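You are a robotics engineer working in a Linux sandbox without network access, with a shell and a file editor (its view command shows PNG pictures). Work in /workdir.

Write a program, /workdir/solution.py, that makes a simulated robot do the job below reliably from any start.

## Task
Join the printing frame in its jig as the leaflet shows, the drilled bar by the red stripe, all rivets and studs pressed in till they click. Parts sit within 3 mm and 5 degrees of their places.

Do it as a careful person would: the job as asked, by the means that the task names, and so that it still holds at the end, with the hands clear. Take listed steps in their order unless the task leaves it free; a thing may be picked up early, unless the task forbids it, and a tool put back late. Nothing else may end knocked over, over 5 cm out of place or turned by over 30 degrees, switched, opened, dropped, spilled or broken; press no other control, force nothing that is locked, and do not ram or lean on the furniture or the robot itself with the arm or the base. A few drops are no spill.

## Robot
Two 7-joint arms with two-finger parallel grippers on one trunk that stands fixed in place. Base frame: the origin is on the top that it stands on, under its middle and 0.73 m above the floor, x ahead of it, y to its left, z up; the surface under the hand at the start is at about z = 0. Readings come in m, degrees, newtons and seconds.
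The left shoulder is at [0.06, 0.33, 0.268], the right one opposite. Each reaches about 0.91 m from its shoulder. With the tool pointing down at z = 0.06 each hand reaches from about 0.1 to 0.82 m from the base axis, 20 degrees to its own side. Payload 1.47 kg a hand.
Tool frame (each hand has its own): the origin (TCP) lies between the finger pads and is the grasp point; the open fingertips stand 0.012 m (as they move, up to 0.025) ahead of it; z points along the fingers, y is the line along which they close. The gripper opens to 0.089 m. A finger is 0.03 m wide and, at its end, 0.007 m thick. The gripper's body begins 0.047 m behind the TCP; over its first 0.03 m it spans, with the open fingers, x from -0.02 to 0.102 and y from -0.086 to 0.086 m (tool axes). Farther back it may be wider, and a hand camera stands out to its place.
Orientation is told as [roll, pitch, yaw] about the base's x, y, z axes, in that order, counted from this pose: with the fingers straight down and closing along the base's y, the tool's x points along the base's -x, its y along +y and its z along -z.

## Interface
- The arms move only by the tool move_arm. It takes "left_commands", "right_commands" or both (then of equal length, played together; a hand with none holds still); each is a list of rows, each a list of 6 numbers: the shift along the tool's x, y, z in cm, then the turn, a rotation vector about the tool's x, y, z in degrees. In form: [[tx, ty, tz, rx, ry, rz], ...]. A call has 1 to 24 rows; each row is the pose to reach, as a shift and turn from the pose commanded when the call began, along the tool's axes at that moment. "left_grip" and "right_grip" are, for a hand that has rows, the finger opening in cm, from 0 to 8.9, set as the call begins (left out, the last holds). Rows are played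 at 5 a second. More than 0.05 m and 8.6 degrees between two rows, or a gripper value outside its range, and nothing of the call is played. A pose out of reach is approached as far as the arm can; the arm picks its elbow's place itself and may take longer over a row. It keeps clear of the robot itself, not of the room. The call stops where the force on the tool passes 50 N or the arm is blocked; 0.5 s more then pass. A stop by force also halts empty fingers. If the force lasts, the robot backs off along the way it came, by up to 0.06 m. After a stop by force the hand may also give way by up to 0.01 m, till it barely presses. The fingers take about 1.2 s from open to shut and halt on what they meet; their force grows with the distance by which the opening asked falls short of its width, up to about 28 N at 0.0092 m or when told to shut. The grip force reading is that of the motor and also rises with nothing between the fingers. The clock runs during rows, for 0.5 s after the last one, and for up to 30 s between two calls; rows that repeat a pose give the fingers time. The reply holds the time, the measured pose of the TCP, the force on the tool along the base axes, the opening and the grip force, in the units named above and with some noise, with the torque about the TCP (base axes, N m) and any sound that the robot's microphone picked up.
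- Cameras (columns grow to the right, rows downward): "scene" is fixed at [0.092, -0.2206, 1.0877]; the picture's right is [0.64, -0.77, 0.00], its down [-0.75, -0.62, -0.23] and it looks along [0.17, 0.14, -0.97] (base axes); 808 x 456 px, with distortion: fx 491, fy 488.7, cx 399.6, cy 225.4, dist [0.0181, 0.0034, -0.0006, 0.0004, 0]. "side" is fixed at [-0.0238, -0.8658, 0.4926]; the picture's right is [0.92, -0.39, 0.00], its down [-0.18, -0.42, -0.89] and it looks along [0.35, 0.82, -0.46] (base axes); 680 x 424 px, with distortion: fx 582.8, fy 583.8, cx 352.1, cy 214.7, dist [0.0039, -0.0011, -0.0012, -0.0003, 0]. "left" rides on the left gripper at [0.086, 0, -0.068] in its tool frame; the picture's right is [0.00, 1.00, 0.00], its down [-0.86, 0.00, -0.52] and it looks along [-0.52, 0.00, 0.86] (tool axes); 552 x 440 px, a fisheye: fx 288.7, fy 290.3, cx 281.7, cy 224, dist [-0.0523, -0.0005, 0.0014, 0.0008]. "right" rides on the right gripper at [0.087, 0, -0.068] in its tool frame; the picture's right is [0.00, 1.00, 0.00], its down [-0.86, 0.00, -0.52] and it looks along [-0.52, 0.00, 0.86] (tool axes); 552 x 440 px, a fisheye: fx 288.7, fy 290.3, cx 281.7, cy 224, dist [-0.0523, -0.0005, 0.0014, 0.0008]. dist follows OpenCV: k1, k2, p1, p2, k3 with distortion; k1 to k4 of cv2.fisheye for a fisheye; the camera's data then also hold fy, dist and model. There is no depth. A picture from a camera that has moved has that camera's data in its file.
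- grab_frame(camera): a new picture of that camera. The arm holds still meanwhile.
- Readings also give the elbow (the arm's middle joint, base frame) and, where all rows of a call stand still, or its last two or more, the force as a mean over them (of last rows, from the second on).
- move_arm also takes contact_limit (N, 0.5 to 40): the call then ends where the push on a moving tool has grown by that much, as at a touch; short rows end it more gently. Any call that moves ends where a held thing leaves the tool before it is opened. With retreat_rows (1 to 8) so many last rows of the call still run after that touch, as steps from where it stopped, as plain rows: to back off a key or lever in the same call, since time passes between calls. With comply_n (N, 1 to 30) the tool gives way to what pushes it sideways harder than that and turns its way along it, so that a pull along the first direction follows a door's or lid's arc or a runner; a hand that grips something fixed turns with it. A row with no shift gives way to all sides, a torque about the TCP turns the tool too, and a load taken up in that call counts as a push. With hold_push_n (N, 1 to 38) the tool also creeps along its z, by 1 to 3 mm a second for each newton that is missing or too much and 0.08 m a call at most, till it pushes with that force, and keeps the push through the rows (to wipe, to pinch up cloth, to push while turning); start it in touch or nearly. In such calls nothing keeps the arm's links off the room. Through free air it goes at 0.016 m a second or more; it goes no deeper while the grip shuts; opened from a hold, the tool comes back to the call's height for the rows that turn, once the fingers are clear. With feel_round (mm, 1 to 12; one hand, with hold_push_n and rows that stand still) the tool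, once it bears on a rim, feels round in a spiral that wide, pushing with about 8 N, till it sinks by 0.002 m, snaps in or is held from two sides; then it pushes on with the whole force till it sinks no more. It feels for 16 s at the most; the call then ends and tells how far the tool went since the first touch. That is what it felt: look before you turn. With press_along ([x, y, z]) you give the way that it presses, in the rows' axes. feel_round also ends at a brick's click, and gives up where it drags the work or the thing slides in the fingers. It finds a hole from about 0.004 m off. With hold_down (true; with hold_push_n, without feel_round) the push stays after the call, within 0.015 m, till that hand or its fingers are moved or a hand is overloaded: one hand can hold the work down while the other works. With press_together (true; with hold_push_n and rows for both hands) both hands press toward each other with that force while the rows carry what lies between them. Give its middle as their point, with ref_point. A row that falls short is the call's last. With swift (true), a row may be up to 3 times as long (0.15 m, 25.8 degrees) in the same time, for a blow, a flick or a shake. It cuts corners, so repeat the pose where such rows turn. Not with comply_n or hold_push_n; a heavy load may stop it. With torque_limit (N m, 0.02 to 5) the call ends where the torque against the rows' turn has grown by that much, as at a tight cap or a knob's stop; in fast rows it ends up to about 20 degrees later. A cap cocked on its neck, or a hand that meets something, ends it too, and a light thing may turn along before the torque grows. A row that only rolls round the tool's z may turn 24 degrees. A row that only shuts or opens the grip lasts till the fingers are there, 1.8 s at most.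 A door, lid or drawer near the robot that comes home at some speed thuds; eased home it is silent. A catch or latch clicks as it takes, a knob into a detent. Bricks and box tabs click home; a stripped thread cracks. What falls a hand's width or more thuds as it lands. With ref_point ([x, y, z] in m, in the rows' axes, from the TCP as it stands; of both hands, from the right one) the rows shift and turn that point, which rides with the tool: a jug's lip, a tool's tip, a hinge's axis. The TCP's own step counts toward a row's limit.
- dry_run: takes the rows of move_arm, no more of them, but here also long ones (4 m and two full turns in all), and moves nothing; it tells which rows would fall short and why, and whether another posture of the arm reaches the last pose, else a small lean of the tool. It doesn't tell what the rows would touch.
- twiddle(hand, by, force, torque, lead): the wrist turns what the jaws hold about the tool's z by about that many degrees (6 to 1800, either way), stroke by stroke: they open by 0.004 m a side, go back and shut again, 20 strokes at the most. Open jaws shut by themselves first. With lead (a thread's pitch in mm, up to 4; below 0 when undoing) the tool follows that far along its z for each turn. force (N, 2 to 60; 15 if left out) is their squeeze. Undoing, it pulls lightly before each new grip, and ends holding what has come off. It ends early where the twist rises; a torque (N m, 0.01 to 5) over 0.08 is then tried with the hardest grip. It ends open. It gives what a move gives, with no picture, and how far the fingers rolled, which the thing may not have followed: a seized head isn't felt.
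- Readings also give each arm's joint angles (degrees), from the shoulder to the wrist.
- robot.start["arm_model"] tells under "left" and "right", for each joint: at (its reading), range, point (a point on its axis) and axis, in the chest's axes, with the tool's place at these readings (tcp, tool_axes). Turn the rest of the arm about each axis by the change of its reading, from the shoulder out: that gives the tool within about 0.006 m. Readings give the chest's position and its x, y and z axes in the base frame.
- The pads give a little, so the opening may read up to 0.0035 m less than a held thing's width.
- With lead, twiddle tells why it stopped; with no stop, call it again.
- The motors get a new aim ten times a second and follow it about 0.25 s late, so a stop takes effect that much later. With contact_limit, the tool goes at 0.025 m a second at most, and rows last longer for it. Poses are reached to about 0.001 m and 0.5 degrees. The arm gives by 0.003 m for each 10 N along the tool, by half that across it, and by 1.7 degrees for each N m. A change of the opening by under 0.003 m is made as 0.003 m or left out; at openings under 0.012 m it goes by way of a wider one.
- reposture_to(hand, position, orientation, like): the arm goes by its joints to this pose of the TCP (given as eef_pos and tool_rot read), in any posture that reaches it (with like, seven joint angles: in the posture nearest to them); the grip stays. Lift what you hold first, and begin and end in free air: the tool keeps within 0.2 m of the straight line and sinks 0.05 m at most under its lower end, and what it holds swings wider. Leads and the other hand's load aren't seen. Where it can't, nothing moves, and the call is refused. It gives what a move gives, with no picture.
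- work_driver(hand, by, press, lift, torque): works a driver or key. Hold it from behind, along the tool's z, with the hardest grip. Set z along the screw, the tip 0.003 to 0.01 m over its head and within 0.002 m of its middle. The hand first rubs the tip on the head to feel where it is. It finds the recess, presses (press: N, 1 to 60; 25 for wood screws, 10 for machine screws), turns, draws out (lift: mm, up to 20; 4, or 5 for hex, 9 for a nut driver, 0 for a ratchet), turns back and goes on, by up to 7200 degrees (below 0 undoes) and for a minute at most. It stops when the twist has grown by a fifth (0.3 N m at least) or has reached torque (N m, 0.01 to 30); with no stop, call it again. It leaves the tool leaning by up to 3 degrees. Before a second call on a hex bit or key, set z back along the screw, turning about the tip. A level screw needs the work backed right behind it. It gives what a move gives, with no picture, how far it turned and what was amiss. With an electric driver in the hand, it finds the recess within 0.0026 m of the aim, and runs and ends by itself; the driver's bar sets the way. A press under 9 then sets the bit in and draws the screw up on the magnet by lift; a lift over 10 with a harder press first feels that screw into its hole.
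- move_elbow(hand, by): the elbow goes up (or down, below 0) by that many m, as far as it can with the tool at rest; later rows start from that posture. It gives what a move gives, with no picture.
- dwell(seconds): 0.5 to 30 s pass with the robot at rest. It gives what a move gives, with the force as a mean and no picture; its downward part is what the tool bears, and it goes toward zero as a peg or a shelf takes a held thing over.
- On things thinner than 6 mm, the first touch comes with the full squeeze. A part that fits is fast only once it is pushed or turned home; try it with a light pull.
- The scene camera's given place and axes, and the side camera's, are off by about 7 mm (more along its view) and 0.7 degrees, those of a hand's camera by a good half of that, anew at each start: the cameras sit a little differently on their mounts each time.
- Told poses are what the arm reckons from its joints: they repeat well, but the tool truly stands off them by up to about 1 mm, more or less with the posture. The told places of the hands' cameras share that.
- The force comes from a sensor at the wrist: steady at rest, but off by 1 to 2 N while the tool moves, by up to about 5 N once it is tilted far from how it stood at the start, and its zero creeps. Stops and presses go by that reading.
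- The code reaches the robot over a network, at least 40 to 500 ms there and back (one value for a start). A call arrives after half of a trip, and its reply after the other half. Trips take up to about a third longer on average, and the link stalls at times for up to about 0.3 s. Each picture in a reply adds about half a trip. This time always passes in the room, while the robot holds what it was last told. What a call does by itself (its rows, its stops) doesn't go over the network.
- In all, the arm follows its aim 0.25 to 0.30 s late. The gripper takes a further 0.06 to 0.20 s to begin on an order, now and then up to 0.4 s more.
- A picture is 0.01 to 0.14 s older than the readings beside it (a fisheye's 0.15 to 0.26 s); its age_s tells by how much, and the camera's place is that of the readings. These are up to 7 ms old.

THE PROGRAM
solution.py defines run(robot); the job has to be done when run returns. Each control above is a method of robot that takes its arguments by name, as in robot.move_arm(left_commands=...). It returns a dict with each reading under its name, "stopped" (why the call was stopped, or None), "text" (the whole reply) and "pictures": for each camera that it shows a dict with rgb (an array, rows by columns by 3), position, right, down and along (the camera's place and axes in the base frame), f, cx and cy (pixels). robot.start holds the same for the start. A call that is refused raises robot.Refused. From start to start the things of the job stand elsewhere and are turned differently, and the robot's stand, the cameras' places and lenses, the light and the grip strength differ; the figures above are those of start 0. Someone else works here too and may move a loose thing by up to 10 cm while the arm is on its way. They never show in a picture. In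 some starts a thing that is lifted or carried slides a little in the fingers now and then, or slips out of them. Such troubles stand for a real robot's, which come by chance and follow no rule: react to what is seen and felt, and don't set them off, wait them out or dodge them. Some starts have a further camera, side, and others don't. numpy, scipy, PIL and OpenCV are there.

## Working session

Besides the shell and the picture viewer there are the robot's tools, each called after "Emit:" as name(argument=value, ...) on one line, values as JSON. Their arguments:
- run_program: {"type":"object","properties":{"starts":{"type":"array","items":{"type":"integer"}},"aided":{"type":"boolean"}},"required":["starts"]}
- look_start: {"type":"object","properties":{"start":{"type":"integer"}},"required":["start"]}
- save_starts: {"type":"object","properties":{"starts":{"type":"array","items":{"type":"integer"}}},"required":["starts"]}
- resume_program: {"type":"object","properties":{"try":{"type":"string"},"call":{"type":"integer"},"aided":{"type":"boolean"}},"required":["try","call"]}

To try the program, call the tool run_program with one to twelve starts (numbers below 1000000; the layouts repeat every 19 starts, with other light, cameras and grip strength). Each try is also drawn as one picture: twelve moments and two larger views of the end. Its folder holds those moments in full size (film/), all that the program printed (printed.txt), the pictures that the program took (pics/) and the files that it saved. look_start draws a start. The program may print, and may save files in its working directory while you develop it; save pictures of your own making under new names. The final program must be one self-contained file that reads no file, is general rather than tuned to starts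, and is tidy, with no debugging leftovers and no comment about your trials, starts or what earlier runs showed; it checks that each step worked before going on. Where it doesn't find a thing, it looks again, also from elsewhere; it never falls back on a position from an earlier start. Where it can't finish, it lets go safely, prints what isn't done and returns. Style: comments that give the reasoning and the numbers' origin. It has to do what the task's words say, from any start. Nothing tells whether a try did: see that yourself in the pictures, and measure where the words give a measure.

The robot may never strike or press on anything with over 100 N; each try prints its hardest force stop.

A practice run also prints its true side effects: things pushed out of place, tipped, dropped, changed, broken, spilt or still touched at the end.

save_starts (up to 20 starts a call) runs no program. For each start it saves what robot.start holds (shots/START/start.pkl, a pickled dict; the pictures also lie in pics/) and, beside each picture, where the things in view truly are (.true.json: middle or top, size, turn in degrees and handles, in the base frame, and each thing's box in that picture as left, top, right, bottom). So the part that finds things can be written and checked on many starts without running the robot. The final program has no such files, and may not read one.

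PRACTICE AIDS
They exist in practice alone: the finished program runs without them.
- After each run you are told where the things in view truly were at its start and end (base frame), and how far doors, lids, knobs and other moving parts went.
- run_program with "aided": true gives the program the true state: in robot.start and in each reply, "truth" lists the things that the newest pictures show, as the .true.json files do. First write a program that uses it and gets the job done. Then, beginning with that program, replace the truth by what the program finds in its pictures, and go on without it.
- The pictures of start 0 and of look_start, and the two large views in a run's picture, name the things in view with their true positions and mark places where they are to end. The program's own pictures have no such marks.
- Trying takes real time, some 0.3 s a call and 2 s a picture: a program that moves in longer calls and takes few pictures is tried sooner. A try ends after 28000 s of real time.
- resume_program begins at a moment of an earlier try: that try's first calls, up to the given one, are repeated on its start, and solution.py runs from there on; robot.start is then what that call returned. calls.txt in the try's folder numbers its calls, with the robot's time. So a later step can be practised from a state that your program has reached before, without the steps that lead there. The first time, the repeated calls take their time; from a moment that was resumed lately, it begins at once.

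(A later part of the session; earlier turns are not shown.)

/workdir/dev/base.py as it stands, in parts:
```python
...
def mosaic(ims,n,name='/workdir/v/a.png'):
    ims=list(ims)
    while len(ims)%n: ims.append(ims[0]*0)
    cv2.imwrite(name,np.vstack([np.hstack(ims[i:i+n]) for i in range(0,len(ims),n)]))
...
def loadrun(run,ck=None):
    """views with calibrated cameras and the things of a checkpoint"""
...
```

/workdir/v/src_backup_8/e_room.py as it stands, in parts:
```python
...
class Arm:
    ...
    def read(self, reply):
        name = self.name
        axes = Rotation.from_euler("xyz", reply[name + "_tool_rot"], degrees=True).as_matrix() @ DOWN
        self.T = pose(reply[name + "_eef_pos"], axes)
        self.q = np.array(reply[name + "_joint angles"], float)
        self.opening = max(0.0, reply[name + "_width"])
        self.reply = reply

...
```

Emit:
run_program(starts=[78,79,80,81,82,83,84,85,86,87,88,89])

```text
start 78: the program ran to its end; ended at 967 s after 457 calls; force stops 0; side effects: none; picture: runs/020_start78/film.png
truly, at the start (base frame, m): frame jig middle [0.358, -0.061, 0.015], turned -90.0 degrees; short bar middle [0.345, 0.359, 0.018], turned 16.0 degrees; drilled long bar middle [0.304, 0.257, 0.021], turned 2.0 degrees; short bar middle [0.306, 0.199, 0.021], turned 2.0 degrees; plain long bar middle [0.308, 0.141, 0.021], turned 2.0 degrees; black push rivet middle [0.309, -0.253, 0.007], turned 25.0 degrees; black push rivet middle [0.356, -0.472, 0.016], turned -34.0 degrees; black push rivet middle [0.372, -0.24, 0.007], turned -50.0 degrees; black push rivet middle [0.403, -0.456, 0.028], turned -120.0 degrees; red register stud middle [0.49, -0.435, 0.036], turned -120.0 degrees; red register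 stud middle [0.46, -0.488, 0.036], turned -120.0 degrees; rivet board middle [0.418, -0.429, 0.017], turned -120.0 degrees; frame leaflet middle [0.63, -0.076, 0.133], turned -99.0 degrees; timber board middle [0.308, 0.228, 0.009], turned -88.0 degrees
truly, at the end (base frame, m): frame jig middle [0.358, -0.061, 0.015], turned -90.0 degrees; short bar middle [0.359, 0.056, 0.024], turned 0.0 degrees; drilled long bar middle [0.451, -0.06, 0.024], turned 90.0 degrees; short bar middle [0.359, -0.178, 0.024], turned 180.0 degrees; plain long bar middle [0.267, -0.06, 0.024], turned 90.0 degrees; black push rivet middle [0.267, 0.057, 0.031], turned -131.0 degrees; black push rivet middle [0.267, -0.177, 0.031], turned 32.0 degrees; black push rivet middle [0.451, 0.057, 0.031], turned 134.0 degrees; black push rivet middle [0.451, -0.177, 0.031], turned 151.0 degrees; red register stud middle [0.451, -0.01, 0.039], turned -71.0 degrees; red register stud middle [0.451, -0.11, 0.039], turned -90.0 degrees; rivet board middle [0.418, -0.429, 0.017], turned -120.0 degrees; timber board middle [0.308, 0.228, 0.009], turned -88.0 degrees
truly, parts that move: white proof box left side turns from 90 (shut) to 0 (open) degrees: 0 at the start, 0 to 0 on the way, 0 at the end
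The frame is joined.

start 79: the program ran to its end; ended at 896 s after 487 calls; force stops 0; side effects: none; picture: runs/020_start79/film.png
truly, at the start (base frame, m): frame jig middle [0.315, -0.047, 0.015], turned -76.0 degrees; short bar middle [0.268, 0.407, 0.02], turned 16.0 degrees; drilled long bar middle [0.32, 0.32, 0.021], turned 5.0 degrees; short bar middle [0.324, 0.262, 0.021], turned 5.0 degrees; plain long bar middle [0.289, 0.19, 0.021], turned 10.0 degrees; black push rivet middle [0.244, -0.283, 0.028], turned -91.0 degrees; black push rivet middle [0.244, -0.415, 0.007], turned 64.0 degrees; black push rivet middle [0.309, -0.285, 0.028], turned -91.0 degrees; black push rivet middle [0.313, -0.429, 0.007], turned 74.0 degrees; red register stud middle [0.374, -0.286, 0.036], turned -91.0 degrees; red register stud middle [0.372, -0.346, 0.036], turned -91.0 degrees; frame leaflet middle [0.595, 0.0, 0.133], turned -92.0 degrees; rivet board middle [0.308, -0.315, 0.017], turned -91.0 degrees
truly, at the end (base frame, m): frame jig middle [0.315, -0.047, 0.015], turned -76.0 degrees; short bar middle [0.288, 0.067, 0.024], turned -166.0 degrees; drilled long bar middle [0.405, -0.024, 0.024], turned 104.0 degrees; short bar middle [0.344, -0.16, 0.024], turned 14.0 degrees; plain long bar middle [0.227, -0.068, 0.024], turned -76.0 degrees; black push rivet middle [0.199, 0.045, 0.031], turned -108.0 degrees; black push rivet middle [0.255, -0.182, 0.031], turned 92.0 degrees; black push rivet middle [0.433, -0.137, 0.031], turned -88.0 degrees; black push rivet middle [0.377, 0.09, 0.031], turned -64.0 degrees; red register stud middle [0.393, 0.025, 0.039], turned -26.0 degrees; red register stud middle [0.417, -0.072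, 0.039], turned -66.0 degrees; rivet board middle [0.308, -0.315, 0.017], turned -91.0 degrees; timber board middle [0.325, 0.291, 0.009], turned -85.0 degrees
first short bar: the fingers missed the short bar
fourth rivet: the fourth rivet doesn't click in
fourth rivet: the fourth rivet doesn't click in
The frame is joined.

start 80: the program ran to its end; ended at 856 s after 446 calls; force stops 0; side effects: none; picture: runs/020_start80/film.png
truly, at the start (base frame, m): frame jig middle [0.358, -0.061, 0.015], turned -90.0 degrees; short bar middle [0.371, 0.353, 0.021], turned -24.0 degrees; drilled long bar middle [0.347, 0.3, 0.021], turned -24.0 degrees; short bar middle [0.324, 0.247, 0.021], turned -24.0 degrees; plain long bar middle [0.301, 0.194, 0.021], turned -24.0 degrees; black push rivet middle [0.296, -0.376, 0.028], turned -70.0 degrees; black push rivet middle [0.376, -0.537, 0.007], turned 50.0 degrees; black push rivet middle [0.311, -0.272, 0.007], turned -76.0 degrees; black push rivet middle [0.366, -0.449, 0.016], turned -167.0 degrees; red register stud middle [0.418, -0.332, 0.036], turned -70.0 degrees; red register stud middle [0.438, -0.388, 0.036], turned -70.0 degrees; frame leaflet middle [0.628, -0.041, 0.133], turned -90.0 degrees; timber board middle [0.338, 0.272, 0.009], turned -114.0 degrees; rivet board middle [0.367, -0.382, 0.017], turned -70.0 degrees
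truly, at the end (base frame, m): frame jig middle [0.358, -0.061, 0.015], turned -90.0 degrees; short bar middle [0.359, 0.056, 0.024], turned 0.0 degrees; drilled long bar middle [0.451, -0.06, 0.024], turned 90.0 degrees; short bar middle [0.359, -0.177, 0.024], turned 180.0 degrees; plain long bar middle [0.267, -0.06, 0.024], turned 90.0 degrees; black push rivet middle [0.451, -0.177, 0.031], turned 60.0 degrees; black push rivet middle [0.45, 0.057, 0.031], turned -14.0 degrees; black push rivet middle [0.267, 0.057, 0.031], turned 172.0 degrees; black push rivet middle [0.267, -0.177, 0.031], turned -13.0 degrees; red register stud middle [0.451, -0.01, 0.039], turned -22.0 degrees; red register stud middle [0.451, -0.11, 0.039], turned -145.0 degrees; rivet board middle [0.367, -0.382, 0.017], turned -70.0 degrees; timber board middle [0.338, 0.272, 0.009], turned -114.0 degrees
first short bar: the fingers met something on their way to the short bar
The frame is joined.

start 81: the program ran to its end; ended at 855 s after 470 calls; force stops 0; side effects: none; picture: runs/020_start81/film.png
truly, at the start (base frame, m): frame jig middle [0.308, -0.011, 0.015], turned -90.0 degrees; short bar middle [0.311, 0.416, 0.019], turned 36.0 degrees; drilled long bar middle [0.282, 0.313, 0.021], turned 5.0 degrees; short bar middle [0.287, 0.255, 0.021], turned 5.0 degrees; plain long bar middle [0.292, 0.197, 0.021], turned 5.0 degrees; black push rivet middle [0.256, -0.246, 0.028], turned -84.0 degrees; black push rivet middle [0.266, -0.409, 0.007], turned 123.0 degrees; black push rivet middle [0.298, -0.168, 0.013], turned 119.0 degrees; black push rivet middle [0.302, -0.328, 0.016], turned 141.0 degrees; red register stud middle [0.385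, -0.233, 0.036], turned -84.0 degrees; red register stud middle [0.391, -0.292, 0.036], turned -84.0 degrees; frame leaflet middle [0.585, -0.051, 0.133], turned -90.0 degrees; rivet board middle [0.323, -0.269, 0.017], turned -84.0 degrees; timber board middle [0.287, 0.284, 0.009], turned -85.0 degrees
truly, at the end (base frame, m): frame jig middle [0.308, -0.011, 0.015], turned -90.0 degrees; short bar middle [0.309, 0.106, 0.024], turned 0.0 degrees; drilled long bar middle [0.401, -0.01, 0.024], turned 90.0 degrees; short bar middle [0.309, -0.128, 0.024], turned 0.0 degrees; plain long bar middle [0.217, -0.011, 0.024], turned 90.0 degrees; black push rivet middle [0.401, -0.127, 0.031], turned -133.0 degrees; black push rivet middle [0.217, 0.106, 0.031], turned -21.0 degrees; black push rivet middle [0.217, -0.128, 0.031], turned -171.0 degrees; black push rivet middle [0.401, 0.107, 0.031], turned -58.0 degrees; red register stud middle [0.401, 0.04, 0.039], turned -54.0 degrees; red register stud middle [0.401, -0.06, 0.039], turned -137.0 degrees; rivet board middle [0.323, -0.269, 0.017], turned -84.0 degrees; timber board middle [0.287, 0.284, 0.009], turned -85.0 degrees
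The frame is joined.

start 82: the program ran to its end; ended at 848 s after 468 calls; force stops 0; side effects: none; picture: runs/020_start82/film.png
truly, at the start (base frame, m): frame jig middle [0.358, -0.061, 0.015], turned -90.0 degrees; short bar middle [0.343, 0.348, 0.021], turned -17.0 degrees; drilled long bar middle [0.3, 0.302, 0.021], turned -13.0 degrees; short bar middle [0.309, 0.238, 0.021], turned -17.0 degrees; plain long bar middle [0.291, 0.182, 0.021], turned -17.0 degrees; black push rivet middle [0.345, -0.335, 0.028], turned -91.0 degrees; black push rivet middle [0.344, -0.454, 0.007], turned -119.0 degrees; black push rivet middle [0.321, -0.252, 0.007], turned -80.0 degrees; black push rivet middle [0.409, -0.396, 0.028], turned -91.0 degrees; red register stud middle [0.475, -0.336, 0.036], turned -91.0 degrees; red register stud middle [0.474, -0.396, 0.036], turned -91.0 degrees; frame leaflet middle [0.606, -0.034, 0.133], turned -90.0 degrees; rivet board middle [0.41, -0.366, 0.017], turned -91.0 degrees; timber board middle [0.32, 0.264, 0.009], turned -107.0 degrees
truly, at the end (base frame, m): frame jig middle [0.358, -0.061, 0.015], turned -90.0 degrees; short bar middle [0.359, 0.056, 0.024], turned 0.0 degrees; drilled long bar middle [0.451, -0.061, 0.024], turned 90.0 degrees; short bar middle [0.359, -0.178, 0.024], turned 180.0 degrees; plain long bar middle [0.267, -0.06, 0.024], turned 90.0 degrees; black push rivet middle [0.267, 0.057, 0.031], turned 179.0 degrees; black push rivet middle [0.267, -0.177, 0.031], turned -82.0 degrees; black push rivet middle [0.451, 0.056, 0.031], turned 166.0 degrees; black push rivet middle [0.451, -0.178, 0.031], turned 178.0 degrees; red register stud middle [0.451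, -0.011, 0.039], turned -139.0 degrees; red register stud middle [0.451, -0.111, 0.039], turned -80.0 degrees; rivet board middle [0.41, -0.366, 0.017], turned -91.0 degrees; timber board middle [0.32, 0.264, 0.009], turned -107.0 degrees
second short bar: the fingers missed the short bar
The frame is joined.

start 83: the program ran to its end; ended at 808 s after 409 calls; force stops 0; side effects: none; picture: runs/020_start83/film.png
truly, at the start (base frame, m): frame jig middle [0.308, -0.055, 0.015], turned -10.0 degrees; short bar middle [0.32, 0.357, 0.021], turned 9.0 degrees; drilled long bar middle [0.329, 0.3, 0.021], turned 9.0 degrees; short bar middle [0.338, 0.242, 0.021], turned 9.0 degrees; plain long bar middle [0.346, 0.185, 0.021], turned 9.0 degrees; black push rivet middle [0.328, -0.395, 0.028], turned -90.0 degrees; black push rivet middle [0.327, -0.455, 0.028], turned -90.0 degrees; black push rivet middle [0.392, -0.236, 0.007], turned 30.0 degrees; black push rivet middle [0.392, -0.456, 0.028], turned -90.0 degrees; red register stud middle [0.458, -0.396, 0.036], turned -90.0 degrees; red register stud middle [0.457, -0.456, 0.036], turned -90.0 degrees; frame leaflet middle [0.641, -0.019, 0.133], turned -85.0 degrees; rivet board middle [0.392, -0.426, 0.017], turned -90.0 degrees; timber board middle [0.336, 0.272, 0.009], turned -81.0 degrees
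truly, at the end (base frame, m): frame jig middle [0.308, -0.055, 0.015], turned -10.0 degrees; short bar middle [0.193, -0.033, 0.024], turned 80.0 degrees; drilled long bar middle [0.324, 0.036, 0.024], turned -10.0 degrees; short bar middle [0.424, -0.075, 0.024], turned 80.0 degrees; plain long bar middle [0.293, -0.144, 0.024], turned -10.0 degrees; black push rivet middle [0.209, 0.057, 0.031], turned 19.0 degrees; black push rivet middle [0.177, -0.124, 0.031], turned 139.0 degrees; black push rivet middle [0.408, -0.165, 0.031], turned -68.0 degrees; black push rivet middle [0.439, 0.016, 0.031], turned -1.0 degrees; red register stud middle [0.275, 0.045, 0.039], turned 99.0 degrees; red register stud middle [0.373, 0.028, 0.039], turned 80.0 degrees; rivet board middle [0.392, -0.426, 0.017], turned -90.0 degrees; timber board middle [0.336, 0.272, 0.009], turned -81.0 degrees
The frame is joined.

start 84: the program ran to its end; ended at 5317 s after 2329 calls; force stops 0; side effects: none; picture: runs/020_start84/film.png
truly, at the start (base frame, m): frame jig middle [0.358, -0.061, 0.015], turned -90.0 degrees; short bar middle [0.326, 0.361, 0.021], turned -1.0 degrees; drilled long bar middle [0.325, 0.303, 0.021], turned -1.0 degrees; short bar middle [0.325, 0.245, 0.021], turned -1.0 degrees; plain long bar middle [0.324, 0.187, 0.021], turned -1.0 degrees; black push rivet middle [0.293, -0.331, 0.028], turned -90.0 degrees; black push rivet middle [0.331, -0.454, 0.007], turned -101.0 degrees; black push rivet middle [0.349, -0.268, 0.007], turned -178.0 degrees; black push rivet middle [0.376, -0.456, 0.016], turned -73.0 degrees; red register stud middle [0.423, -0.331, 0.036], turned -90.0 degrees; red register stud middle [0.423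, -0.391, 0.036], turned -90.0 degrees; rivet board middle [0.358, -0.361, 0.017], turned -90.0 degrees; frame leaflet middle [0.615, -0.081, 0.133], turned -96.0 degrees; timber board middle [0.328, 0.274, 0.009], turned -91.0 degrees
truly, at the end (base frame, m): frame jig middle [0.358, -0.061, 0.015], turned -90.0 degrees; short bar middle [0.358, 0.056, 0.024], turned 180.0 degrees; drilled long bar middle [0.451, -0.061, 0.024], turned 90.0 degrees; short bar middle [0.359, -0.178, 0.024], turned -180.0 degrees; plain long bar middle [0.265, -0.061, 0.024], turned 90.0 degrees; black push rivet middle [0.451, -0.178, 0.031], turned 99.0 degrees; black push rivet middle [0.331, -0.454, 0.007], turned -101.0 degrees; black push rivet middle [0.266, 0.056, 0.032], turned 45.0 degrees; black push rivet middle [0.376, -0.456, 0.016], turned -73.0 degrees; red register stud middle [0.423, -0.331, 0.036], turned -90.0 degrees; red register stud middle [0.423, -0.391, 0.036], turned -90.0 degrees; rivet board middle [0.358, -0.361, 0.017], turned -90.0 degrees; timber board middle [0.328, 0.274, 0.009], turned -91.0 degrees
second rivet: the second rivet doesn't seem to stand in its hole
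second rivet: no short bar is to be seen
second short bar: no short bar is to be seen
second short bar: no short bar is to be seen
second short bar: no short bar is to be seen
second short bar: no short bar is to be seen
second short bar: no short bar is to be seen
second short bar: no short bar is to be seen
second short bar: no short bar is to be seen
second short bar: no short bar is to be seen
second short bar: no short bar is to be seen
second short bar: no short bar is to be seen
second short bar: no short bar is to be seen
second short bar: no short bar is to be seen
second short bar: no short bar is to be seen
second short bar: no short bar is to be seen
second short bar: no short bar is to be seen
Not done: second short bar, second rivet, third rivet, fourth rivet, first stud, second stud

start 85: the program ran to its end; ended at 935 s after 498 calls; force stops 0; side effects: none; picture: runs/020_start85/film.png
truly, at the start (base frame, m): frame jig middle [0.338, -0.009, 0.015], turned -173.0 degrees; short bar middle [0.289, 0.399, 0.021], turned 10.0 degrees; drilled long bar middle [0.299, 0.342, 0.021], turned 10.0 degrees; short bar middle [0.309, 0.285, 0.021], turned 10.0 degrees; plain long bar middle [0.32, 0.228, 0.021], turned 10.0 degrees; black push rivet middle [0.285, -0.167, 0.016], turned 155.0 degrees; black push rivet middle [0.301, -0.33, 0.012], turned -105.0 degrees; black push rivet middle [0.345, -0.227, 0.028], turned -89.0 degrees; black push rivet middle [0.397, -0.364, 0.007], turned 134.0 degrees; red register stud middle [0.41, -0.225, 0.036], turned -89.0 degrees; red register stud middle [0.411, -0.285, 0.036], turned -89.0 degrees; rivet board middle [0.346, -0.257, 0.017], turned -89.0 degrees; frame leaflet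 middle [0.637, 0.031, 0.133], turned -96.0 degrees; timber board middle [0.307, 0.314, 0.009], turned -80.0 degrees
truly, at the end (base frame, m): frame jig middle [0.338, -0.009, 0.015], turned -173.0 degrees; short bar middle [0.455, 0.006, 0.024], turned 97.0 degrees; drilled long bar middle [0.35, -0.1, 0.024], turned 7.0 degrees; short bar middle [0.223, -0.023, 0.024], turned -83.0 degrees; plain long bar middle [0.327, 0.083, 0.024], turned 7.0 degrees; black push rivet middle [0.467, -0.086, 0.031], turned -128.0 degrees; black push rivet middle [0.211, 0.068, 0.031], turned -2.0 degrees; black push rivet middle [0.234, -0.115, 0.031], turned -123.0 degrees; black push rivet middle [0.443, 0.097, 0.031], turned 147.0 degrees; red register stud middle [0.4, -0.094, 0.039], turned -161.0 degrees; red register stud middle [0.301, -0.107, 0.039], turned -140.0 degrees; timber board middle [0.307, 0.314, 0.009], turned -80.0 degrees; rivet board middle [0.346, -0.257, 0.017], turned -89.0 degrees
first short bar: the fingers met something on their way to the short bar
The frame is joined.

start 86: the program ran to its end; ended at 819 s after 412 calls; force stops 0; side effects: none; picture: runs/020_start86/film.png
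truly, at the start (base frame, m): frame jig middle [0.358, -0.061, 0.015], turned -90.0 degrees; short bar middle [0.314, 0.367, 0.019], turned -172.0 degrees; drilled long bar middle [0.372, 0.271, 0.021], turned -2.0 degrees; short bar middle [0.369, 0.213, 0.021], turned -2.0 degrees; plain long bar middle [0.348, 0.15, 0.021], turned 173.0 degrees; black push rivet middle [0.322, -0.237, 0.007], turned 103.0 degrees; black push rivet middle [0.364, -0.411, 0.028], turned -105.0 degrees; black push rivet middle [0.394, -0.271, 0.007], turned -24.0 degrees; black push rivet middle [0.427, -0.428, 0.028], turned -105.0 degrees; red register stud middle [0.505, -0.387, 0.036], turned -105.0 degrees; red register stud middle [0.489, -0.445, 0.036], turned -105.0 degrees; frame leaflet middle [0.64, -0.051, 0.133], turned -90.0 degrees; rivet board middle [0.435, -0.399, 0.017], turned -105.0 degrees; timber board middle [0.373, 0.242, 0.009], turned -92.0 degrees
truly, at the end (base frame, m): frame jig middle [0.358, -0.061, 0.015], turned -90.0 degrees; short bar middle [0.359, 0.057, 0.024], turned 0.0 degrees; drilled long bar middle [0.451, -0.061, 0.024], turned 90.0 degrees; short bar middle [0.359, -0.178, 0.024], turned 180.0 degrees; plain long bar middle [0.267, -0.06, 0.024], turned 90.0 degrees; black push rivet middle [0.267, -0.177, 0.031], turned -8.0 degrees; black push rivet middle [0.267, 0.057, 0.031], turned -175.0 degrees; black push rivet middle [0.451, 0.056, 0.031], turned -88.0 degrees; black push rivet middle [0.451, -0.178, 0.031], turned -75.0 degrees; red register stud middle [0.451, -0.011, 0.039], turned -15.0 degrees; red register stud middle [0.451, -0.111, 0.039], turned -135.0 degrees; rivet board middle [0.435, -0.399, 0.017], turned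 -105.0 degrees; timber board middle [0.373, 0.242, 0.009], turned -92.0 degrees
The frame is joined.

start 87: the program ran to its end; ended at 842 s after 472 calls; force stops 0; side effects: none; picture: runs/020_start87/film.png
truly, at the start (base frame, m): frame jig middle [0.358, -0.061, 0.015], turned -90.0 degrees; short bar middle [0.301, 0.333, 0.021], turned 2.0 degrees; drilled long bar middle [0.34, 0.259, 0.021], turned 5.0 degrees; short bar middle [0.345, 0.201, 0.021], turned 5.0 degrees; plain long bar middle [0.35, 0.144, 0.021], turned 5.0 degrees; black push rivet middle [0.292, -0.304, 0.028], turned -104.0 degrees; black push rivet middle [0.298, -0.402, 0.016], turned 143.0 degrees; black push rivet middle [0.365, -0.228, 0.007], turned 132.0 degrees; black push rivet middle [0.328, -0.442, 0.007], turned 35.0 degrees; red register stud middle [0.418, -0.334, 0.036], turned -104.0 degrees; red register stud middle [0.404, -0.392, 0.036], turned -104.0 degrees; rivet board middle [0.348, -0.348, 0.017], turned -104.0 degrees; frame leaflet middle [0.629, -0.118, 0.133], turned -95.0 degrees; timber board middle [0.346, 0.231, 0.009], turned -85.0 degrees
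truly, at the end (base frame, m): frame jig middle [0.358, -0.061, 0.015], turned -90.0 degrees; short bar middle [0.359, 0.057, 0.024], turned 0.0 degrees; drilled long bar middle [0.451, -0.06, 0.024], turned 90.0 degrees; short bar middle [0.359, -0.178, 0.024], turned 180.0 degrees; plain long bar middle [0.267, -0.06, 0.024], turned -90.0 degrees; black push rivet middle [0.451, -0.177, 0.031], turned -93.0 degrees; black push rivet middle [0.267, -0.177, 0.031], turned -33.0 degrees; black push rivet middle [0.267, 0.057, 0.031], turned -123.0 degrees; black push rivet middle [0.451, 0.057, 0.031], turned -4.0 degrees; red register stud middle [0.451, -0.01, 0.039], turned -52.0 degrees; red register stud middle [0.451, -0.11, 0.039], turned -174.0 degrees; rivet board middle [0.348, -0.348, 0.017], turned -104.0 degrees; timber board middle [0.346, 0.231, 0.009], turned -85.0 degrees
truly, parts that move: white proof box left side turns from 90 (shut) to 0 (open) degrees: 0 at the start, 0 to 0 on the way, 0 at the end
The frame is joined.

start 88: the program ran to its end; ended at 1026 s after 554 calls; force stops 0; side effects: none; picture: runs/020_start88/film.png
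truly, at the start (base frame, m): frame jig middle [0.308, -0.011, 0.015], turned -90.0 degrees; short bar middle [0.257, 0.434, 0.013], turned 180.0 degrees; drilled long bar middle [0.289, 0.311, 0.021], turned -2.0 degrees; short bar middle [0.287, 0.253, 0.021], turned -2.0 degrees; plain long bar middle [0.285, 0.195, 0.021], turned -2.0 degrees; black push rivet middle [0.259, -0.222, 0.007], turned -166.0 degrees; black push rivet middle [0.257, -0.406, 0.007], turned -115.0 degrees; black push rivet middle [0.361, -0.225, 0.007], turned 43.0 degrees; black push rivet middle [0.351, -0.383, 0.016], turned 179.0 degrees; red register stud middle [0.397, -0.295, 0.036], turned -94.0 degrees; red register stud middle [0.394, -0.354, 0.036], turned -94.0 degrees; frame leaflet middle [0.594, -0.005, 0.133], turned -96.0 degrees; rivet board middle [0.331, -0.32, 0.017], turned -94.0 degrees; timber board middle [0.291, 0.282, 0.009], turned -92.0 degrees
truly, at the end (base frame, m): frame jig middle [0.308, -0.011, 0.015], turned -90.0 degrees; short bar middle [0.309, 0.107, 0.024], turned 0.0 degrees; drilled long bar middle [0.4, -0.01, 0.024], turned 90.0 degrees; short bar middle [0.308, -0.128, 0.024], turned -180.0 degrees; plain long bar middle [0.217, -0.01, 0.024], turned 90.0 degrees; black push rivet middle [0.401, -0.127, 0.031], turned 87.0 degrees; black push rivet middle [0.217, 0.107, 0.031], turned 5.0 degrees; black push rivet middle [0.4, 0.107, 0.031], turned -122.0 degrees; black push rivet middle [0.217, -0.127, 0.031], turned 19.0 degrees; red register stud middle [0.4, 0.04, 0.039], turned -4.0 degrees; red register stud middle [0.4, -0.06, 0.039], turned -83.0 degrees; rivet board middle [0.331, -0.32, 0.017], turned -94.0 degrees; timber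 board middle [0.291, 0.282, 0.009], turned -92.0 degrees
The frame is joined.

start 89: the program ran to its end; ended at 712 s after 410 calls; force stops 0; side effects: none; picture: runs/020_start89/film.png
truly, at the start (base frame, m): frame jig middle [0.308, -0.011, 0.015], turned -90.0 degrees; short bar middle [0.283, 0.398, 0.021], turned 9.0 degrees; drilled long bar middle [0.292, 0.341, 0.021], turned 9.0 degrees; short bar middle [0.301, 0.284, 0.021], turned 9.0 degrees; plain long bar middle [0.31, 0.226, 0.021], turned 9.0 degrees; black push rivet middle [0.255, -0.197, 0.007], turned -94.0 degrees; black push rivet middle [0.272, -0.342, 0.028], turned -119.0 degrees; black push rivet middle [0.298, -0.191, 0.007], turned 80.0 degrees; black push rivet middle [0.329, -0.374, 0.028], turned -119.0 degrees; red register stud middle [0.415, -0.354, 0.036], turned -119.0 degrees; red register stud middle [0.385, -0.406, 0.036], turned -119.0 degrees; rivet board middle [0.343, -0.348, 0.017], turned -119.0 degrees; frame leaflet middle [0.591, 0.03, 0.133], turned -84.0 degrees; timber board middle [0.299, 0.313, 0.009], turned -81.0 degrees
truly, at the end (base frame, m): frame jig middle [0.308, -0.011, 0.015], turned -90.0 degrees; short bar middle [0.309, 0.106, 0.024], turned 0.0 degrees; drilled long bar middle [0.401, -0.011, 0.024], turned 90.0 degrees; short bar middle [0.309, -0.128, 0.024], turned 0.0 degrees; plain long bar middle [0.217, -0.01, 0.024], turned 90.0 degrees; black push rivet middle [0.217, -0.127, 0.031], turned 21.0 degrees; black push rivet middle [0.217, 0.107, 0.031], turned -129.0 degrees; black push rivet middle [0.401, 0.106, 0.031], turned -68.0 degrees; black push rivet middle [0.401, -0.128, 0.031],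 turned 26.0 degrees; red register stud middle [0.401, 0.039, 0.039], turned -129.0 degrees; red register stud middle [0.401, -0.061, 0.039], turned -12.0 degrees; rivet board middle [0.343, -0.348, 0.017], turned -119.0 degrees; timber board middle [0.299, 0.313, 0.009], turned -81.0 degrees
The frame is joined.
```

```bash
cd /workdir && awk '/===== first rivet 1/,/===== second short bar 3/' runs/020_start84/trace.txt | grep "#\|picture" | grep -v "#.*   pin\|#.*   bar" | cut -c1-200 | head -90
```

```text
  # 148 ===== first rivet 1 t=292
  [152 picture 31 left]
  # 152 jig [0.7, 0.2, -0.1, -0.2, -0.1, -0.2] support 0.89
  # 154 shoved 12.028421080829633
  [158 picture 32 left]
  # 158 jig [0.4, 0.5, 1.1, 0.2, -0.2, -0.1] support 0.86
  # 158 built plain long bar [0.5, 5.9, -0.0, 0.0, 0.0, 177.4] support 0.89
  [162 picture 33 right]
  [165 picture 34 right]
  [168 picture 35 right]
  [171 picture 36 right]
  # 171 survey [ 0.33 -0.34  0.02] [('stud', [423.3, -390.8, 33.0, -0.0, -0.0, -0.0]), ('stud', [423.2, -330.7, 33.0, -0.0, -0.0, -0.0]), ('rivet', [292.8, -330.8, 33.0, -0.0, -0.0, -0.0]), ('rivet', 
  [174 picture 37 right]
  [177 picture 38 right]
  [180 picture 39 right]
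  # 180 board [-0.6, 0.5, -0.6, -0.2, 0.1, -0.0] support 0.82
  # 180 pin [292.8, -330.8, 33.0] -> [292.9, -330.8, 32.8] [-0.  0. -1.] [0.58 0.  ]
  # 180 take rivet [0.0, 0.0, 26.3] [-0. -0.  1.] opening 26.7 tool [-0.  0. -1.]
  [185 picture 40 right]
  # 185 below [-0.   0.1  0. ] [-0.0, -0.0, 0.0] support 0.55
  # 188 width 15.6 of 15.7
  [194 picture 41 right]
  # 194 in hand [ 0.1  0.  -0.1] [-0.0, 0.2, -0.0] support 0.31
  # 194 jig [0.1, 0.1, 0.4, 0.2, 0.2, 0.2] support 0.74
  # 194 built drilled long bar [0.4, 0.0, 0.0, -0.0, -0.0, -179.9] support 0.83
  # 194 built first short bar [0.6, -0.3, 0.0, -0.0, -0.0, -180.0] support 0.78
  # 194 hole [[0.4, 0.2, -12.1], [0.2, 0.6, 0.0]]
  # 196 tip (0, 0) sunk 18.4 of 18.5
  [201 picture 42 right]
  # 201 jig [0.1, 0.0, -0.1, -0.0, -0.0, 0.1] support 0.79
  # 201 built first rivet [0.1, 0.2, 2.0, -0.1, 0.0, 0.0] support 0.59
  [205 picture 43 right]
  # 205 jig [0.5, 0.3, 0.3, -0.1, 0.2, 0.1] support 0.81
  # 205 built drilled long bar [0.2, -0.0, 0.0, -0.0, 0.0, -179.8] support 0.79
  # 205 built first short bar [0.6, -0.3, 0.0, -0.0, -0.0, -179.9] support 0.86
  # 205 hole [[0.2, 0.4, -12.1], [0.2, 0.6, 0.0]]
  # 207 touch [ 0.4 -0.1  1.7]
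  # 208 pressed 20 True [ 0.5 -0.1  0.4]
  # 209 ===== second rivet 1 t=420
  [212 picture 44 right]
  [215 picture 45 right]
  [218 picture 46 right]
  # 218 board [-0.3, -0.2, 0.0, 0.1, -0.0, 0.1] support 0.80
  # 218 pin [351.4, -272.1, 8.0] -> [351.3, -272.5, 7.7] [-0.39  0.9  -0.2 ] [0.69 0.68]
  # 218 take rivet [-6.2, -0.0, 22.3] [0.87 0.   0.5 ] opening 26.7 tool [-0.13  0.29 -0.95]
  [223 picture 47 right]
  # 223 below [-0.   0.2  0. ] [0.0, -0.0, -0.1] support 0.76
  # 226 width 15.6 of 15.7
  # 228 lay down [580.0, -390.0, 7.7] [ 0.98  0.   -0.21] fall 0.0 tool [ 0.31  0.   -0.95]
  # 233 at -0.19384786272364646
  # 236 ===== second rivet 2 t=478
  [239 picture 48 right]
  [242 picture 49 right]
  [246 picture 50 right]
  # 246 pin [579.9, -390.0, 7.5] -> [579.6, -390.0, 7.7] [ 0.98  0.   -0.21] [0.8  0.78]
  # 246 take rivet [-7.6, 0.0, 24.1] [-0.91 -0.    0.41] opening 26.7 tool [ 0.21  0.   -0.98]
  [255 picture 51 right]
  # 255 below [-0.3 -0.2  0.1] [-0.0, -0.0, -0.0] support 0.76
  # 258 width 15.6 of 15.7
  [268 picture 52 right]
  # 268 in hand [-0.9  0.  -0.4] [0.0, 0.5, 0.0] support 0.41
  # 268 jig [0.7, 0.4, -0.7, -0.0, -0.2, 0.1] support 0.77
  # 268 built plain long bar [-0.0, 5.9, -0.0, 0.0, 0.0, 177.4] support 0.73
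  # 268 built second short bar [0.0, 0.8, -0.0, -0.0, 0.0, 179.9] support 0.39
  # 268 hole [[0.1, 11.3, -12.1], [-0.7, -1.1, -0.0]]
  # 270 tip (0, 0) sunk -3.8 of 12.4
  # 273 tip (-2, 0) sunk -3.8 of 12.4
  # 276 tip (2, 0) sunk -4.0 of 12.4
  # 279 tip (0, 2) sunk -3.9 of 12.4
  # 282 tip (0, -2) sunk -4.0 of 12.4
  # 285 tip (-4, 0) sunk -4.0 of 12.4
  # 288 tip (4, 0) sunk -3.7 of 12.4
  # 291 tip (-6.5, 0) sunk 12.7 of 12.4
  [296 picture 53 right]
  # 296 jig [0.9, -0.6, -1.8, 0.2, -0.6, 0.3] support 0.77
  # 296 built second rivet [0.0, -0.0, 1.5, 0.0, 0.0, -0.0] support 0.03
  # 296 TROUBLE the second rivet doesn't seem to stand in its hole
  # 296 ===== second rivet 3 t=586
  [299 picture 54 right]
  [302 picture 55 right]
  [305 picture 56 right]
  # 305 built drilled long bar [0.1, -0.3, 0.0, 0.0, 0.0, -179.7] support 0.75
  # 305 built plain long bar [-0.2, 5.1, -0.0, 0.0, 0.0, 177.7] support 0.88
  # 305 built first short bar [0.2, -0.5, 0.0, -0.0, 0.0, -179.8] support 0.79
  # 305 built second short bar [0.5, 1.7, -0.0, 0.0, -0.0, -179.6] support 0.49
  # 305 built first rivet [0.3, 0.3, -0.2, -0.2, 0.1, -0.0] support 0.55
  # 305 built second rivet [-0.1, -0.0, 8.5, -0.0, 0.1, 0.0] support 0.07
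  [310 picture 57 left]
  # 310 jig [-0.4, -0.8, 0.5, 0.1, 0.0, -0.2] support 0.79
  # 312 shoved 8.600547660845619
```

```bash
cd /workdir && awk '/===== fourth rivet 1/,/===== first stud 1/' runs/020_start79/trace.txt | grep "#\|picture\|hold_push" | grep -v "#.*   pin\|#.*   bar" | cut -c1-260 | tail -75
```

```text
  [338 picture 70 right]
  # 338 in hand [-0.2 -0.   0. ] [-0.1, -0.2, 0.0] support 0.66
  # 338 jig [0.4, -2.6, -1.7, -0.1, -0.2, 0.2] support 0.79
  # 338 built plain long bar [-0.0, 1.1, -0.0, -0.0, -0.0, -0.0] support 0.85
  # 338 built first short bar [0.7, -0.4, 0.0, 0.0, 0.0, 0.1] support 0.82
  # 338 hole [[-0.0, 1.0, -12.1], [0.5, 0.7, 0.0]]
  # 340 tip (0, 0) sunk 9.9 of 9.9
  [345 picture 71 right]
  # 345 jig [0.3, -2.3, -1.7, -0.1, -0.2, 0.1] support 0.79
  # 345 built fourth rivet [-0.2, -0.4, 7.7, 0.1, -0.1, -0.0] support 0.43
  [349 picture 72 right]
  # 349 jig [-0.5, -1.6, -0.8, 0.2, 0.0, 0.0] support 0.84
  # 349 built plain long bar [0.0, 1.0, -0.0, -0.0, -0.0, -0.0] support 0.88
  # 349 built first short bar [0.7, -0.4, 0.0, 0.0, 0.0, 0.1] support 0.84
  # 349 hole [[0.0, 0.9, -12.1], [0.6, 0.7, 0.0]]
  # 351 touch [ 0.7 -0.2 10.3]
  [352 move r t=658/687 p=[254.4, -182.3, 70.3] r=[-0.1, 0.0, -149.8] F=[-2.5, 0.4, 4.5] w=0.0/22 q=[25, -29, 16, 173, 13, 36, -2] {'hold_push_n': 4} heard: snap]
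  # 352 stirred [0.5 0.7 1.4]
  [353 move r t=660/692 p=[254.6, -182.1, 70.0] r=[0.1, -0.1, -149.9] F=[-7.4, -6.1, 22.3] w=0.0/22 q=[25, -29, 16, 173, 13, 36, -2] {'hold_push_n': 20} ]
  # 353 pressed 20 False [0.7 0.9 1.1]
  [354 move r t=663/696 p=[254.7, -181.8, 69.9] r=[0.1, -0.2, -149.9] F=[-12.8, -10.3, 37.3] w=0.0/22 q=[25, -29, 16, 172, 13, 36, -2] {'hold_push_n': 38} ]
  # 354 pressed 38 False [0.8 1.2 1. ]
  [355 move r t=665/701 p=[254.8, -181.7, 69.8] r=[0.1, -0.3, -149.9] F=[-13.7, -11.1, 40.1] w=0.0/22 q=[25, -29, 16, 172, 13, 36, -2] {'hold_push_n': 38} ]
  # 355 pressed 38 False [0.9 1.3 0.9]
  # 356 TROUBLE the fourth rivet doesn't click in
  # 356 ===== fourth rivet 2 t=666
  [359 picture 73 right]
  [362 picture 74 right]
  [365 picture 75 right]
  # 365 built drilled long bar [-0.0, 0.5, 0.0, -0.0, 0.0, -180.0] support 0.87
  # 365 built plain long bar [-0.0, 0.6, -0.0, -0.0, -0.0, 0.0] support 0.86
  # 365 built first short bar [0.2, 0.2, 0.0, 0.0, 0.0, 0.0] support 0.75
  # 365 built second short bar [0.4, 0.5, -0.0, -0.0, -0.0, 179.9] support 0.82
  # 365 built first rivet [0.1, 0.5, -0.1, -0.2, 0.0, 0.0] support 0.78
  # 365 built second rivet [-0.4, 0.4, -0.5, -0.2, -0.4, -0.0] support 0.70
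  # 365 built third rivet [-0.2, 0.5, -0.4, -0.2, -0.1, -0.0] support 0.73
  # 365 built fourth rivet [0.3, 0.3, -0.2, -0.1, 0.1, 0.0] support 0.75
  [369 picture 76 right]
  # 369 jig [0.1, 0.2, -1.1, -0.1, 0.1, -0.1] support 0.86
  # 369 built plain long bar [0.0, 0.6, -0.0, -0.0, -0.0, 0.0] support 0.88
  # 369 built first short bar [0.7, 0.2, 0.0, 0.0, 0.0, 0.0] support 0.80
  # 369 hole [[0.0, 0.7, -12.1], [-0.2, 0.7, 0.0]]
  # 371 touch [ 0.1 -0.   1.4]
  [372 move r t=700/735 p=[255.0, -182.2, 70.2] r=[0.1, -0.1, -150.0] F=[-6.9, -5.7, 19.8] w=0.0/22 q=[26, -29, 15, 173, 12, 36, -1] {'hold_push_n': 20} ]
  # 372 pressed 20 False [0.8 0.5 1.3]
  [373 move r t=703/739 p=[255.2, -181.9, 69.9] r=[0.2, -0.3, -150.0] F=[-14.2, -11.6, 40.4] w=0.0/22 q=[25, -29, 15, 172, 12, 36, -1] {'hold_push_n': 38} ]
  # 373 pressed 38 False [1.  0.8 1. ]
  [374 move r t=705/743 p=[255.2, -181.8, 70.0] r=[0.2, -0.3, -150.0] F=[-13.4, -10.7, 37.5] w=0.0/22 q=[25, -29, 15, 172, 12, 36, -1] {'hold_push_n': 38} ]
  # 374 pressed 38 False [1.  0.9 1.1]
  # 375 TROUBLE the fourth rivet doesn't click in
  # 375 ===== fourth rivet 3 t=706
  [378 picture 77 right]
  [381 picture 78 right]
  [384 picture 79 right]
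  # 384 built drilled long bar [0.0, 0.3, 0.0, 0.0, -0.0, 179.9] support 0.88
  # 384 built plain long bar [0.0, 0.7, -0.0, -0.0, -0.0, -0.1] support 0.72
  # 384 built first short bar [0.5, 0.4, 0.0, 0.0, -0.0, 0.0] support 0.71
  # 384 built second short bar [0.6, 0.4, -0.0, 0.0, 0.0, -180.0] support 0.77
  # 384 built first rivet [0.3, 0.6, -1.0, -0.2, 0.1, -0.0] support 0.76
  # 384 built second rivet [-0.6, 0.6, -0.6, -0.2, -0.4, -0.0] support 0.71
  # 384 built third rivet [-0.1, 0.6, -0.1, -0.3, -0.0, -0.0] support 0.70
  # 384 built fourth rivet [0.1, 0.2, -0.7, 0.0, 0.1, 0.0] support 0.77
  [388 picture 80 right]
  # 388 jig [0.3, 0.3, -0.1, 0.1, 0.1, -0.1] support 0.82
  # 388 built plain long bar [0.0, 0.8, -0.0, -0.0, -0.0, -0.0] support 0.84
  # 388 built first short bar [0.2, -0.2, 0.0, 0.0, -0.0, -0.4] support 0.73
  # 388 hole [[0.0, 0.7, -12.1], [-0.4, 0.2, 0.0]]
  # 390 touch [0.3 0.  0.6]
  [391 move r t=737/779 p=[254.9, -182.3, 70.1] r=[0.0, 0.3, 0.0] F=[-7.5, -5.4, 19.9] w=0.0/22 q=[27, -29, 12, 173, 10, 36, -150] {'hold_push_n': 20} ]
  # 391 pressed 20 False [0.7 0.3 0.4]
  [392 move r t=740/783 p=[255.2, -181.9, 70.1] r=[-0.1, 0.4, 0.0] F=[-14.8, -11.2, 40.3] w=0.0/22 q=[27, -28, 12, 172, 10, 36, -150] {'hold_push_n': 38} ]
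  # 392 pressed 38 False [1.  0.7 0.4]
  [393 move r t=742/788 p=[255.2, -181.8, 70.1] r=[-0.1, 0.4, 0.0] F=[-13.9, -10.4, 37.5] w=0.0/21 q=[27, -28, 12, 172, 10, 36, -150] {'hold_push_n': 38} ]
  # 393 pressed 38 False [1.  0.8 0.4]
  # 394 ===== first stud 1 t=743
```

```bash
cd /workdir && awk '/===== plain long bar 1/,/===== first rivet 1/' runs/020_start84/trace.txt | grep "#\|picture" | grep -v "#.*   pin\|#.*   bar" | cut -c1-200; sed -n '/\[152 picture/,/\[158 picture/p' runs/020_start84/trace.txt | cut -c1-260; cat > dev/t_s3.py <<'E'
exec(open('dev/base.py').read())
st,V,sc=loadrun('020_start84/',148)
raw=lambda v: np.clip(v.colour[:,:,::-1]*150,0,255).astype(np.uint8)
mosaic([raw(V[k]) for k in (29,30,31,32,54,55)],3)
E
python dev/t_s3.py
```

```text
  # 71 ===== plain long bar 1 t=149
  # 71 take plain bar [-38.0, 0.0, 21.0] [0. 0. 1.] opening 44.0 tool [ 0. -0. -1.]
  [75 picture 19 left]
  # 75 below [0.6 0.  0.1] [-0.0, 0.3, -0.1] support 0.92
  # 78 width 26.0 of 26.0
  [83 picture 20 left]
  # 83 in hand [-0.3  0.  -0.3] [0.1, -0.3, -0.1] support 0.78
  # 83 jig [0.1, 0.0, 0.4, 0.2, 0.0, -0.1] support 0.88
  [86 picture 21 left]
  # 86 in hand [ 0.2 -0.  -0.2] [0.0, 0.2, 0.0] support 0.84
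  # 86 jig [-0.1, 0.3, 1.1, 0.1, 0.2, -0.1] support 0.88
  # 88 down out -1.5 aside 0.0 [-2.5  0.5 -1.1]
  # 89 slid [0.2, 1.1, 0.4, 0.1, 0.2, 0.0]
  [94 picture 22 left]
  # 94 jig [-0.3, 0.2, 0.6, 0.0, 0.1, -0.1] support 0.88
  # 94 built plain long bar [-0.1, -0.8, -0.0, 0.0, 0.0, 180.0] support 0.82
  # 94 ===== first short bar 1 t=192
  # 94 take short bar [-13.0, 0.0, 21.0] [-0.  0.  1.] opening 44.0 tool [ 0. -0. -1.]
  [98 picture 23 left]
  # 98 below [ 0.4 -0.2  0.1] [0.0, 0.4, -0.0] support 0.94
  # 101 width 26.0 of 26.0
  [106 picture 24 left]
  # 106 in hand [-0.3 -0.  -0.4] [0.0, -0.4, 0.1] support 0.75
  # 106 jig [0.2, 0.3, 0.7, 0.2, -0.2, -0.1] support 0.89
  [109 picture 25 left]
  # 109 in hand [ 0.   0.  -0.1] [0.0, 0.0, -0.0] support 0.72
  # 109 jig [0.0, 0.2, 0.8, 0.1, -0.1, -0.1] support 0.89
  # 111 down out 1.0 aside 0.0 [0.9 0.9 4.9]
  # 112 slid [0.2, 0.8, 2.6, -0.1, -0.3, 0.1]
  [117 picture 26 left]
  # 117 jig [0.2, 0.3, 0.4, 0.1, -0.1, -0.1] support 0.88
  # 117 built first short bar [-0.2, -0.3, 0.0, -0.0, -0.0, -179.8] support 0.89
  # 117 ===== second short bar 1 t=236
  # 117 take short bar [-13.0, -0.0, 21.0] [0. 0. 1.] opening 44.0 tool [-0.  0. -1.]
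  [121 picture 27 left]
  # 121 below [ 0.1 -0.3  0.1] [-0.0, 0.1, -0.1] support 0.94
  # 124 width 26.0 of 26.0
  [129 picture 28 left]
  # 129 in hand [ 0.3  0.  -0.9] [-0.0, 0.2, 0.2] support 0.73
  # 129 jig [0.5, -0.1, 0.5, -0.1, 0.0, -0.1] support 0.87
  [132 picture 29 left]
  # 132 in hand [-0.1 -0.   0.5] [-0.0, -0.3, -0.1] support 0.74
  # 132 jig [0.4, -0.0, 1.2, -0.0, -0.1, -0.0] support 0.89
  # 134 down out 1.0 aside 0.0 [ 0.4 -0.6  5. ]
  # 138 down out 1.4 aside 0.0 [ 0.8 -1.   5. ]
  # 142 down out 1.3 aside 1.4 [1.  0.7 4.5]
  # 143 slid [0.5, -0.7, 4.6, -0.3, 0.4, -0.0]
  [148 picture 30 left]
  # 148 jig [0.4, -0.2, 0.5, -0.2, -0.1, -0.1] support 0.89
  # 148 built second short bar [-1.1, 1.1, -0.0, 0.0, 0.0, -179.7] support 0.64
  # 148 ===== first rivet 1 t=292
  [152 picture 31 left]
  # 152 jig [0.7, 0.2, -0.1, -0.2, -0.1, -0.2] support 0.89
  [153 move l t=305/333 p=[265.2, -99.1, 45.3] r=[0.0, -0.1, 89.6] F=[-0.3, -0.4, 0.0] w=41.2/0 q=[48, 19, 16, 127, -9, 35, -19] {'contact_limit': 4} ] err=[0.2, -0.1, -0.0, 0.2, -0.2, -0.2]
  [154 move l t=310/340 p=[277.0, -99.3, 44.9] r=[0.1, -0.1, 89.6] F=[-1.6, 0.1, 0.1] w=41.2/1 q=[48, 20, 16, 126, -9, 36, -21] {'contact_limit': 3} ] err=[-0.2, -0.3, -0.4, 0.2, -0.1, -0.2]
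  # 154 shoved 12.028421080829633
  [155 move l t=311/342 p=[271.9, -98.8, 45.3] r=[-0.1, 0.0, 89.6] F=[-0.1, -0.2, -0.3] w=41.2/0 q=[48, 19, 16, 126, -9, 35, -20]  ] err=[0.7, 0.2, -0.0, 0.1, -0.3, -0.2]
  [156 move l t=312/342 p=[270.9, -98.8, 114.8] r=[0.4, 0.0, 89.7] F=[-0.2, 0.2, -0.3] w=41.2/0 q=[46, 11, 18, 124, -4, 46, -24]  ] err=[-0.3, 0.2, -0.5, 0.1, 0.2, -0.1]
  [157 dwel r t=313/343 p=[330.2, -440.0, 260.5] r=[0.1, -0.2, -59.9] F=[-0.4, -0.1, -0.1] w=88.7/0 q=[6, -41, -22, 144, -15, 75, -127] {'seconds': 0.5} ]
  [158 picture 32 left]
```

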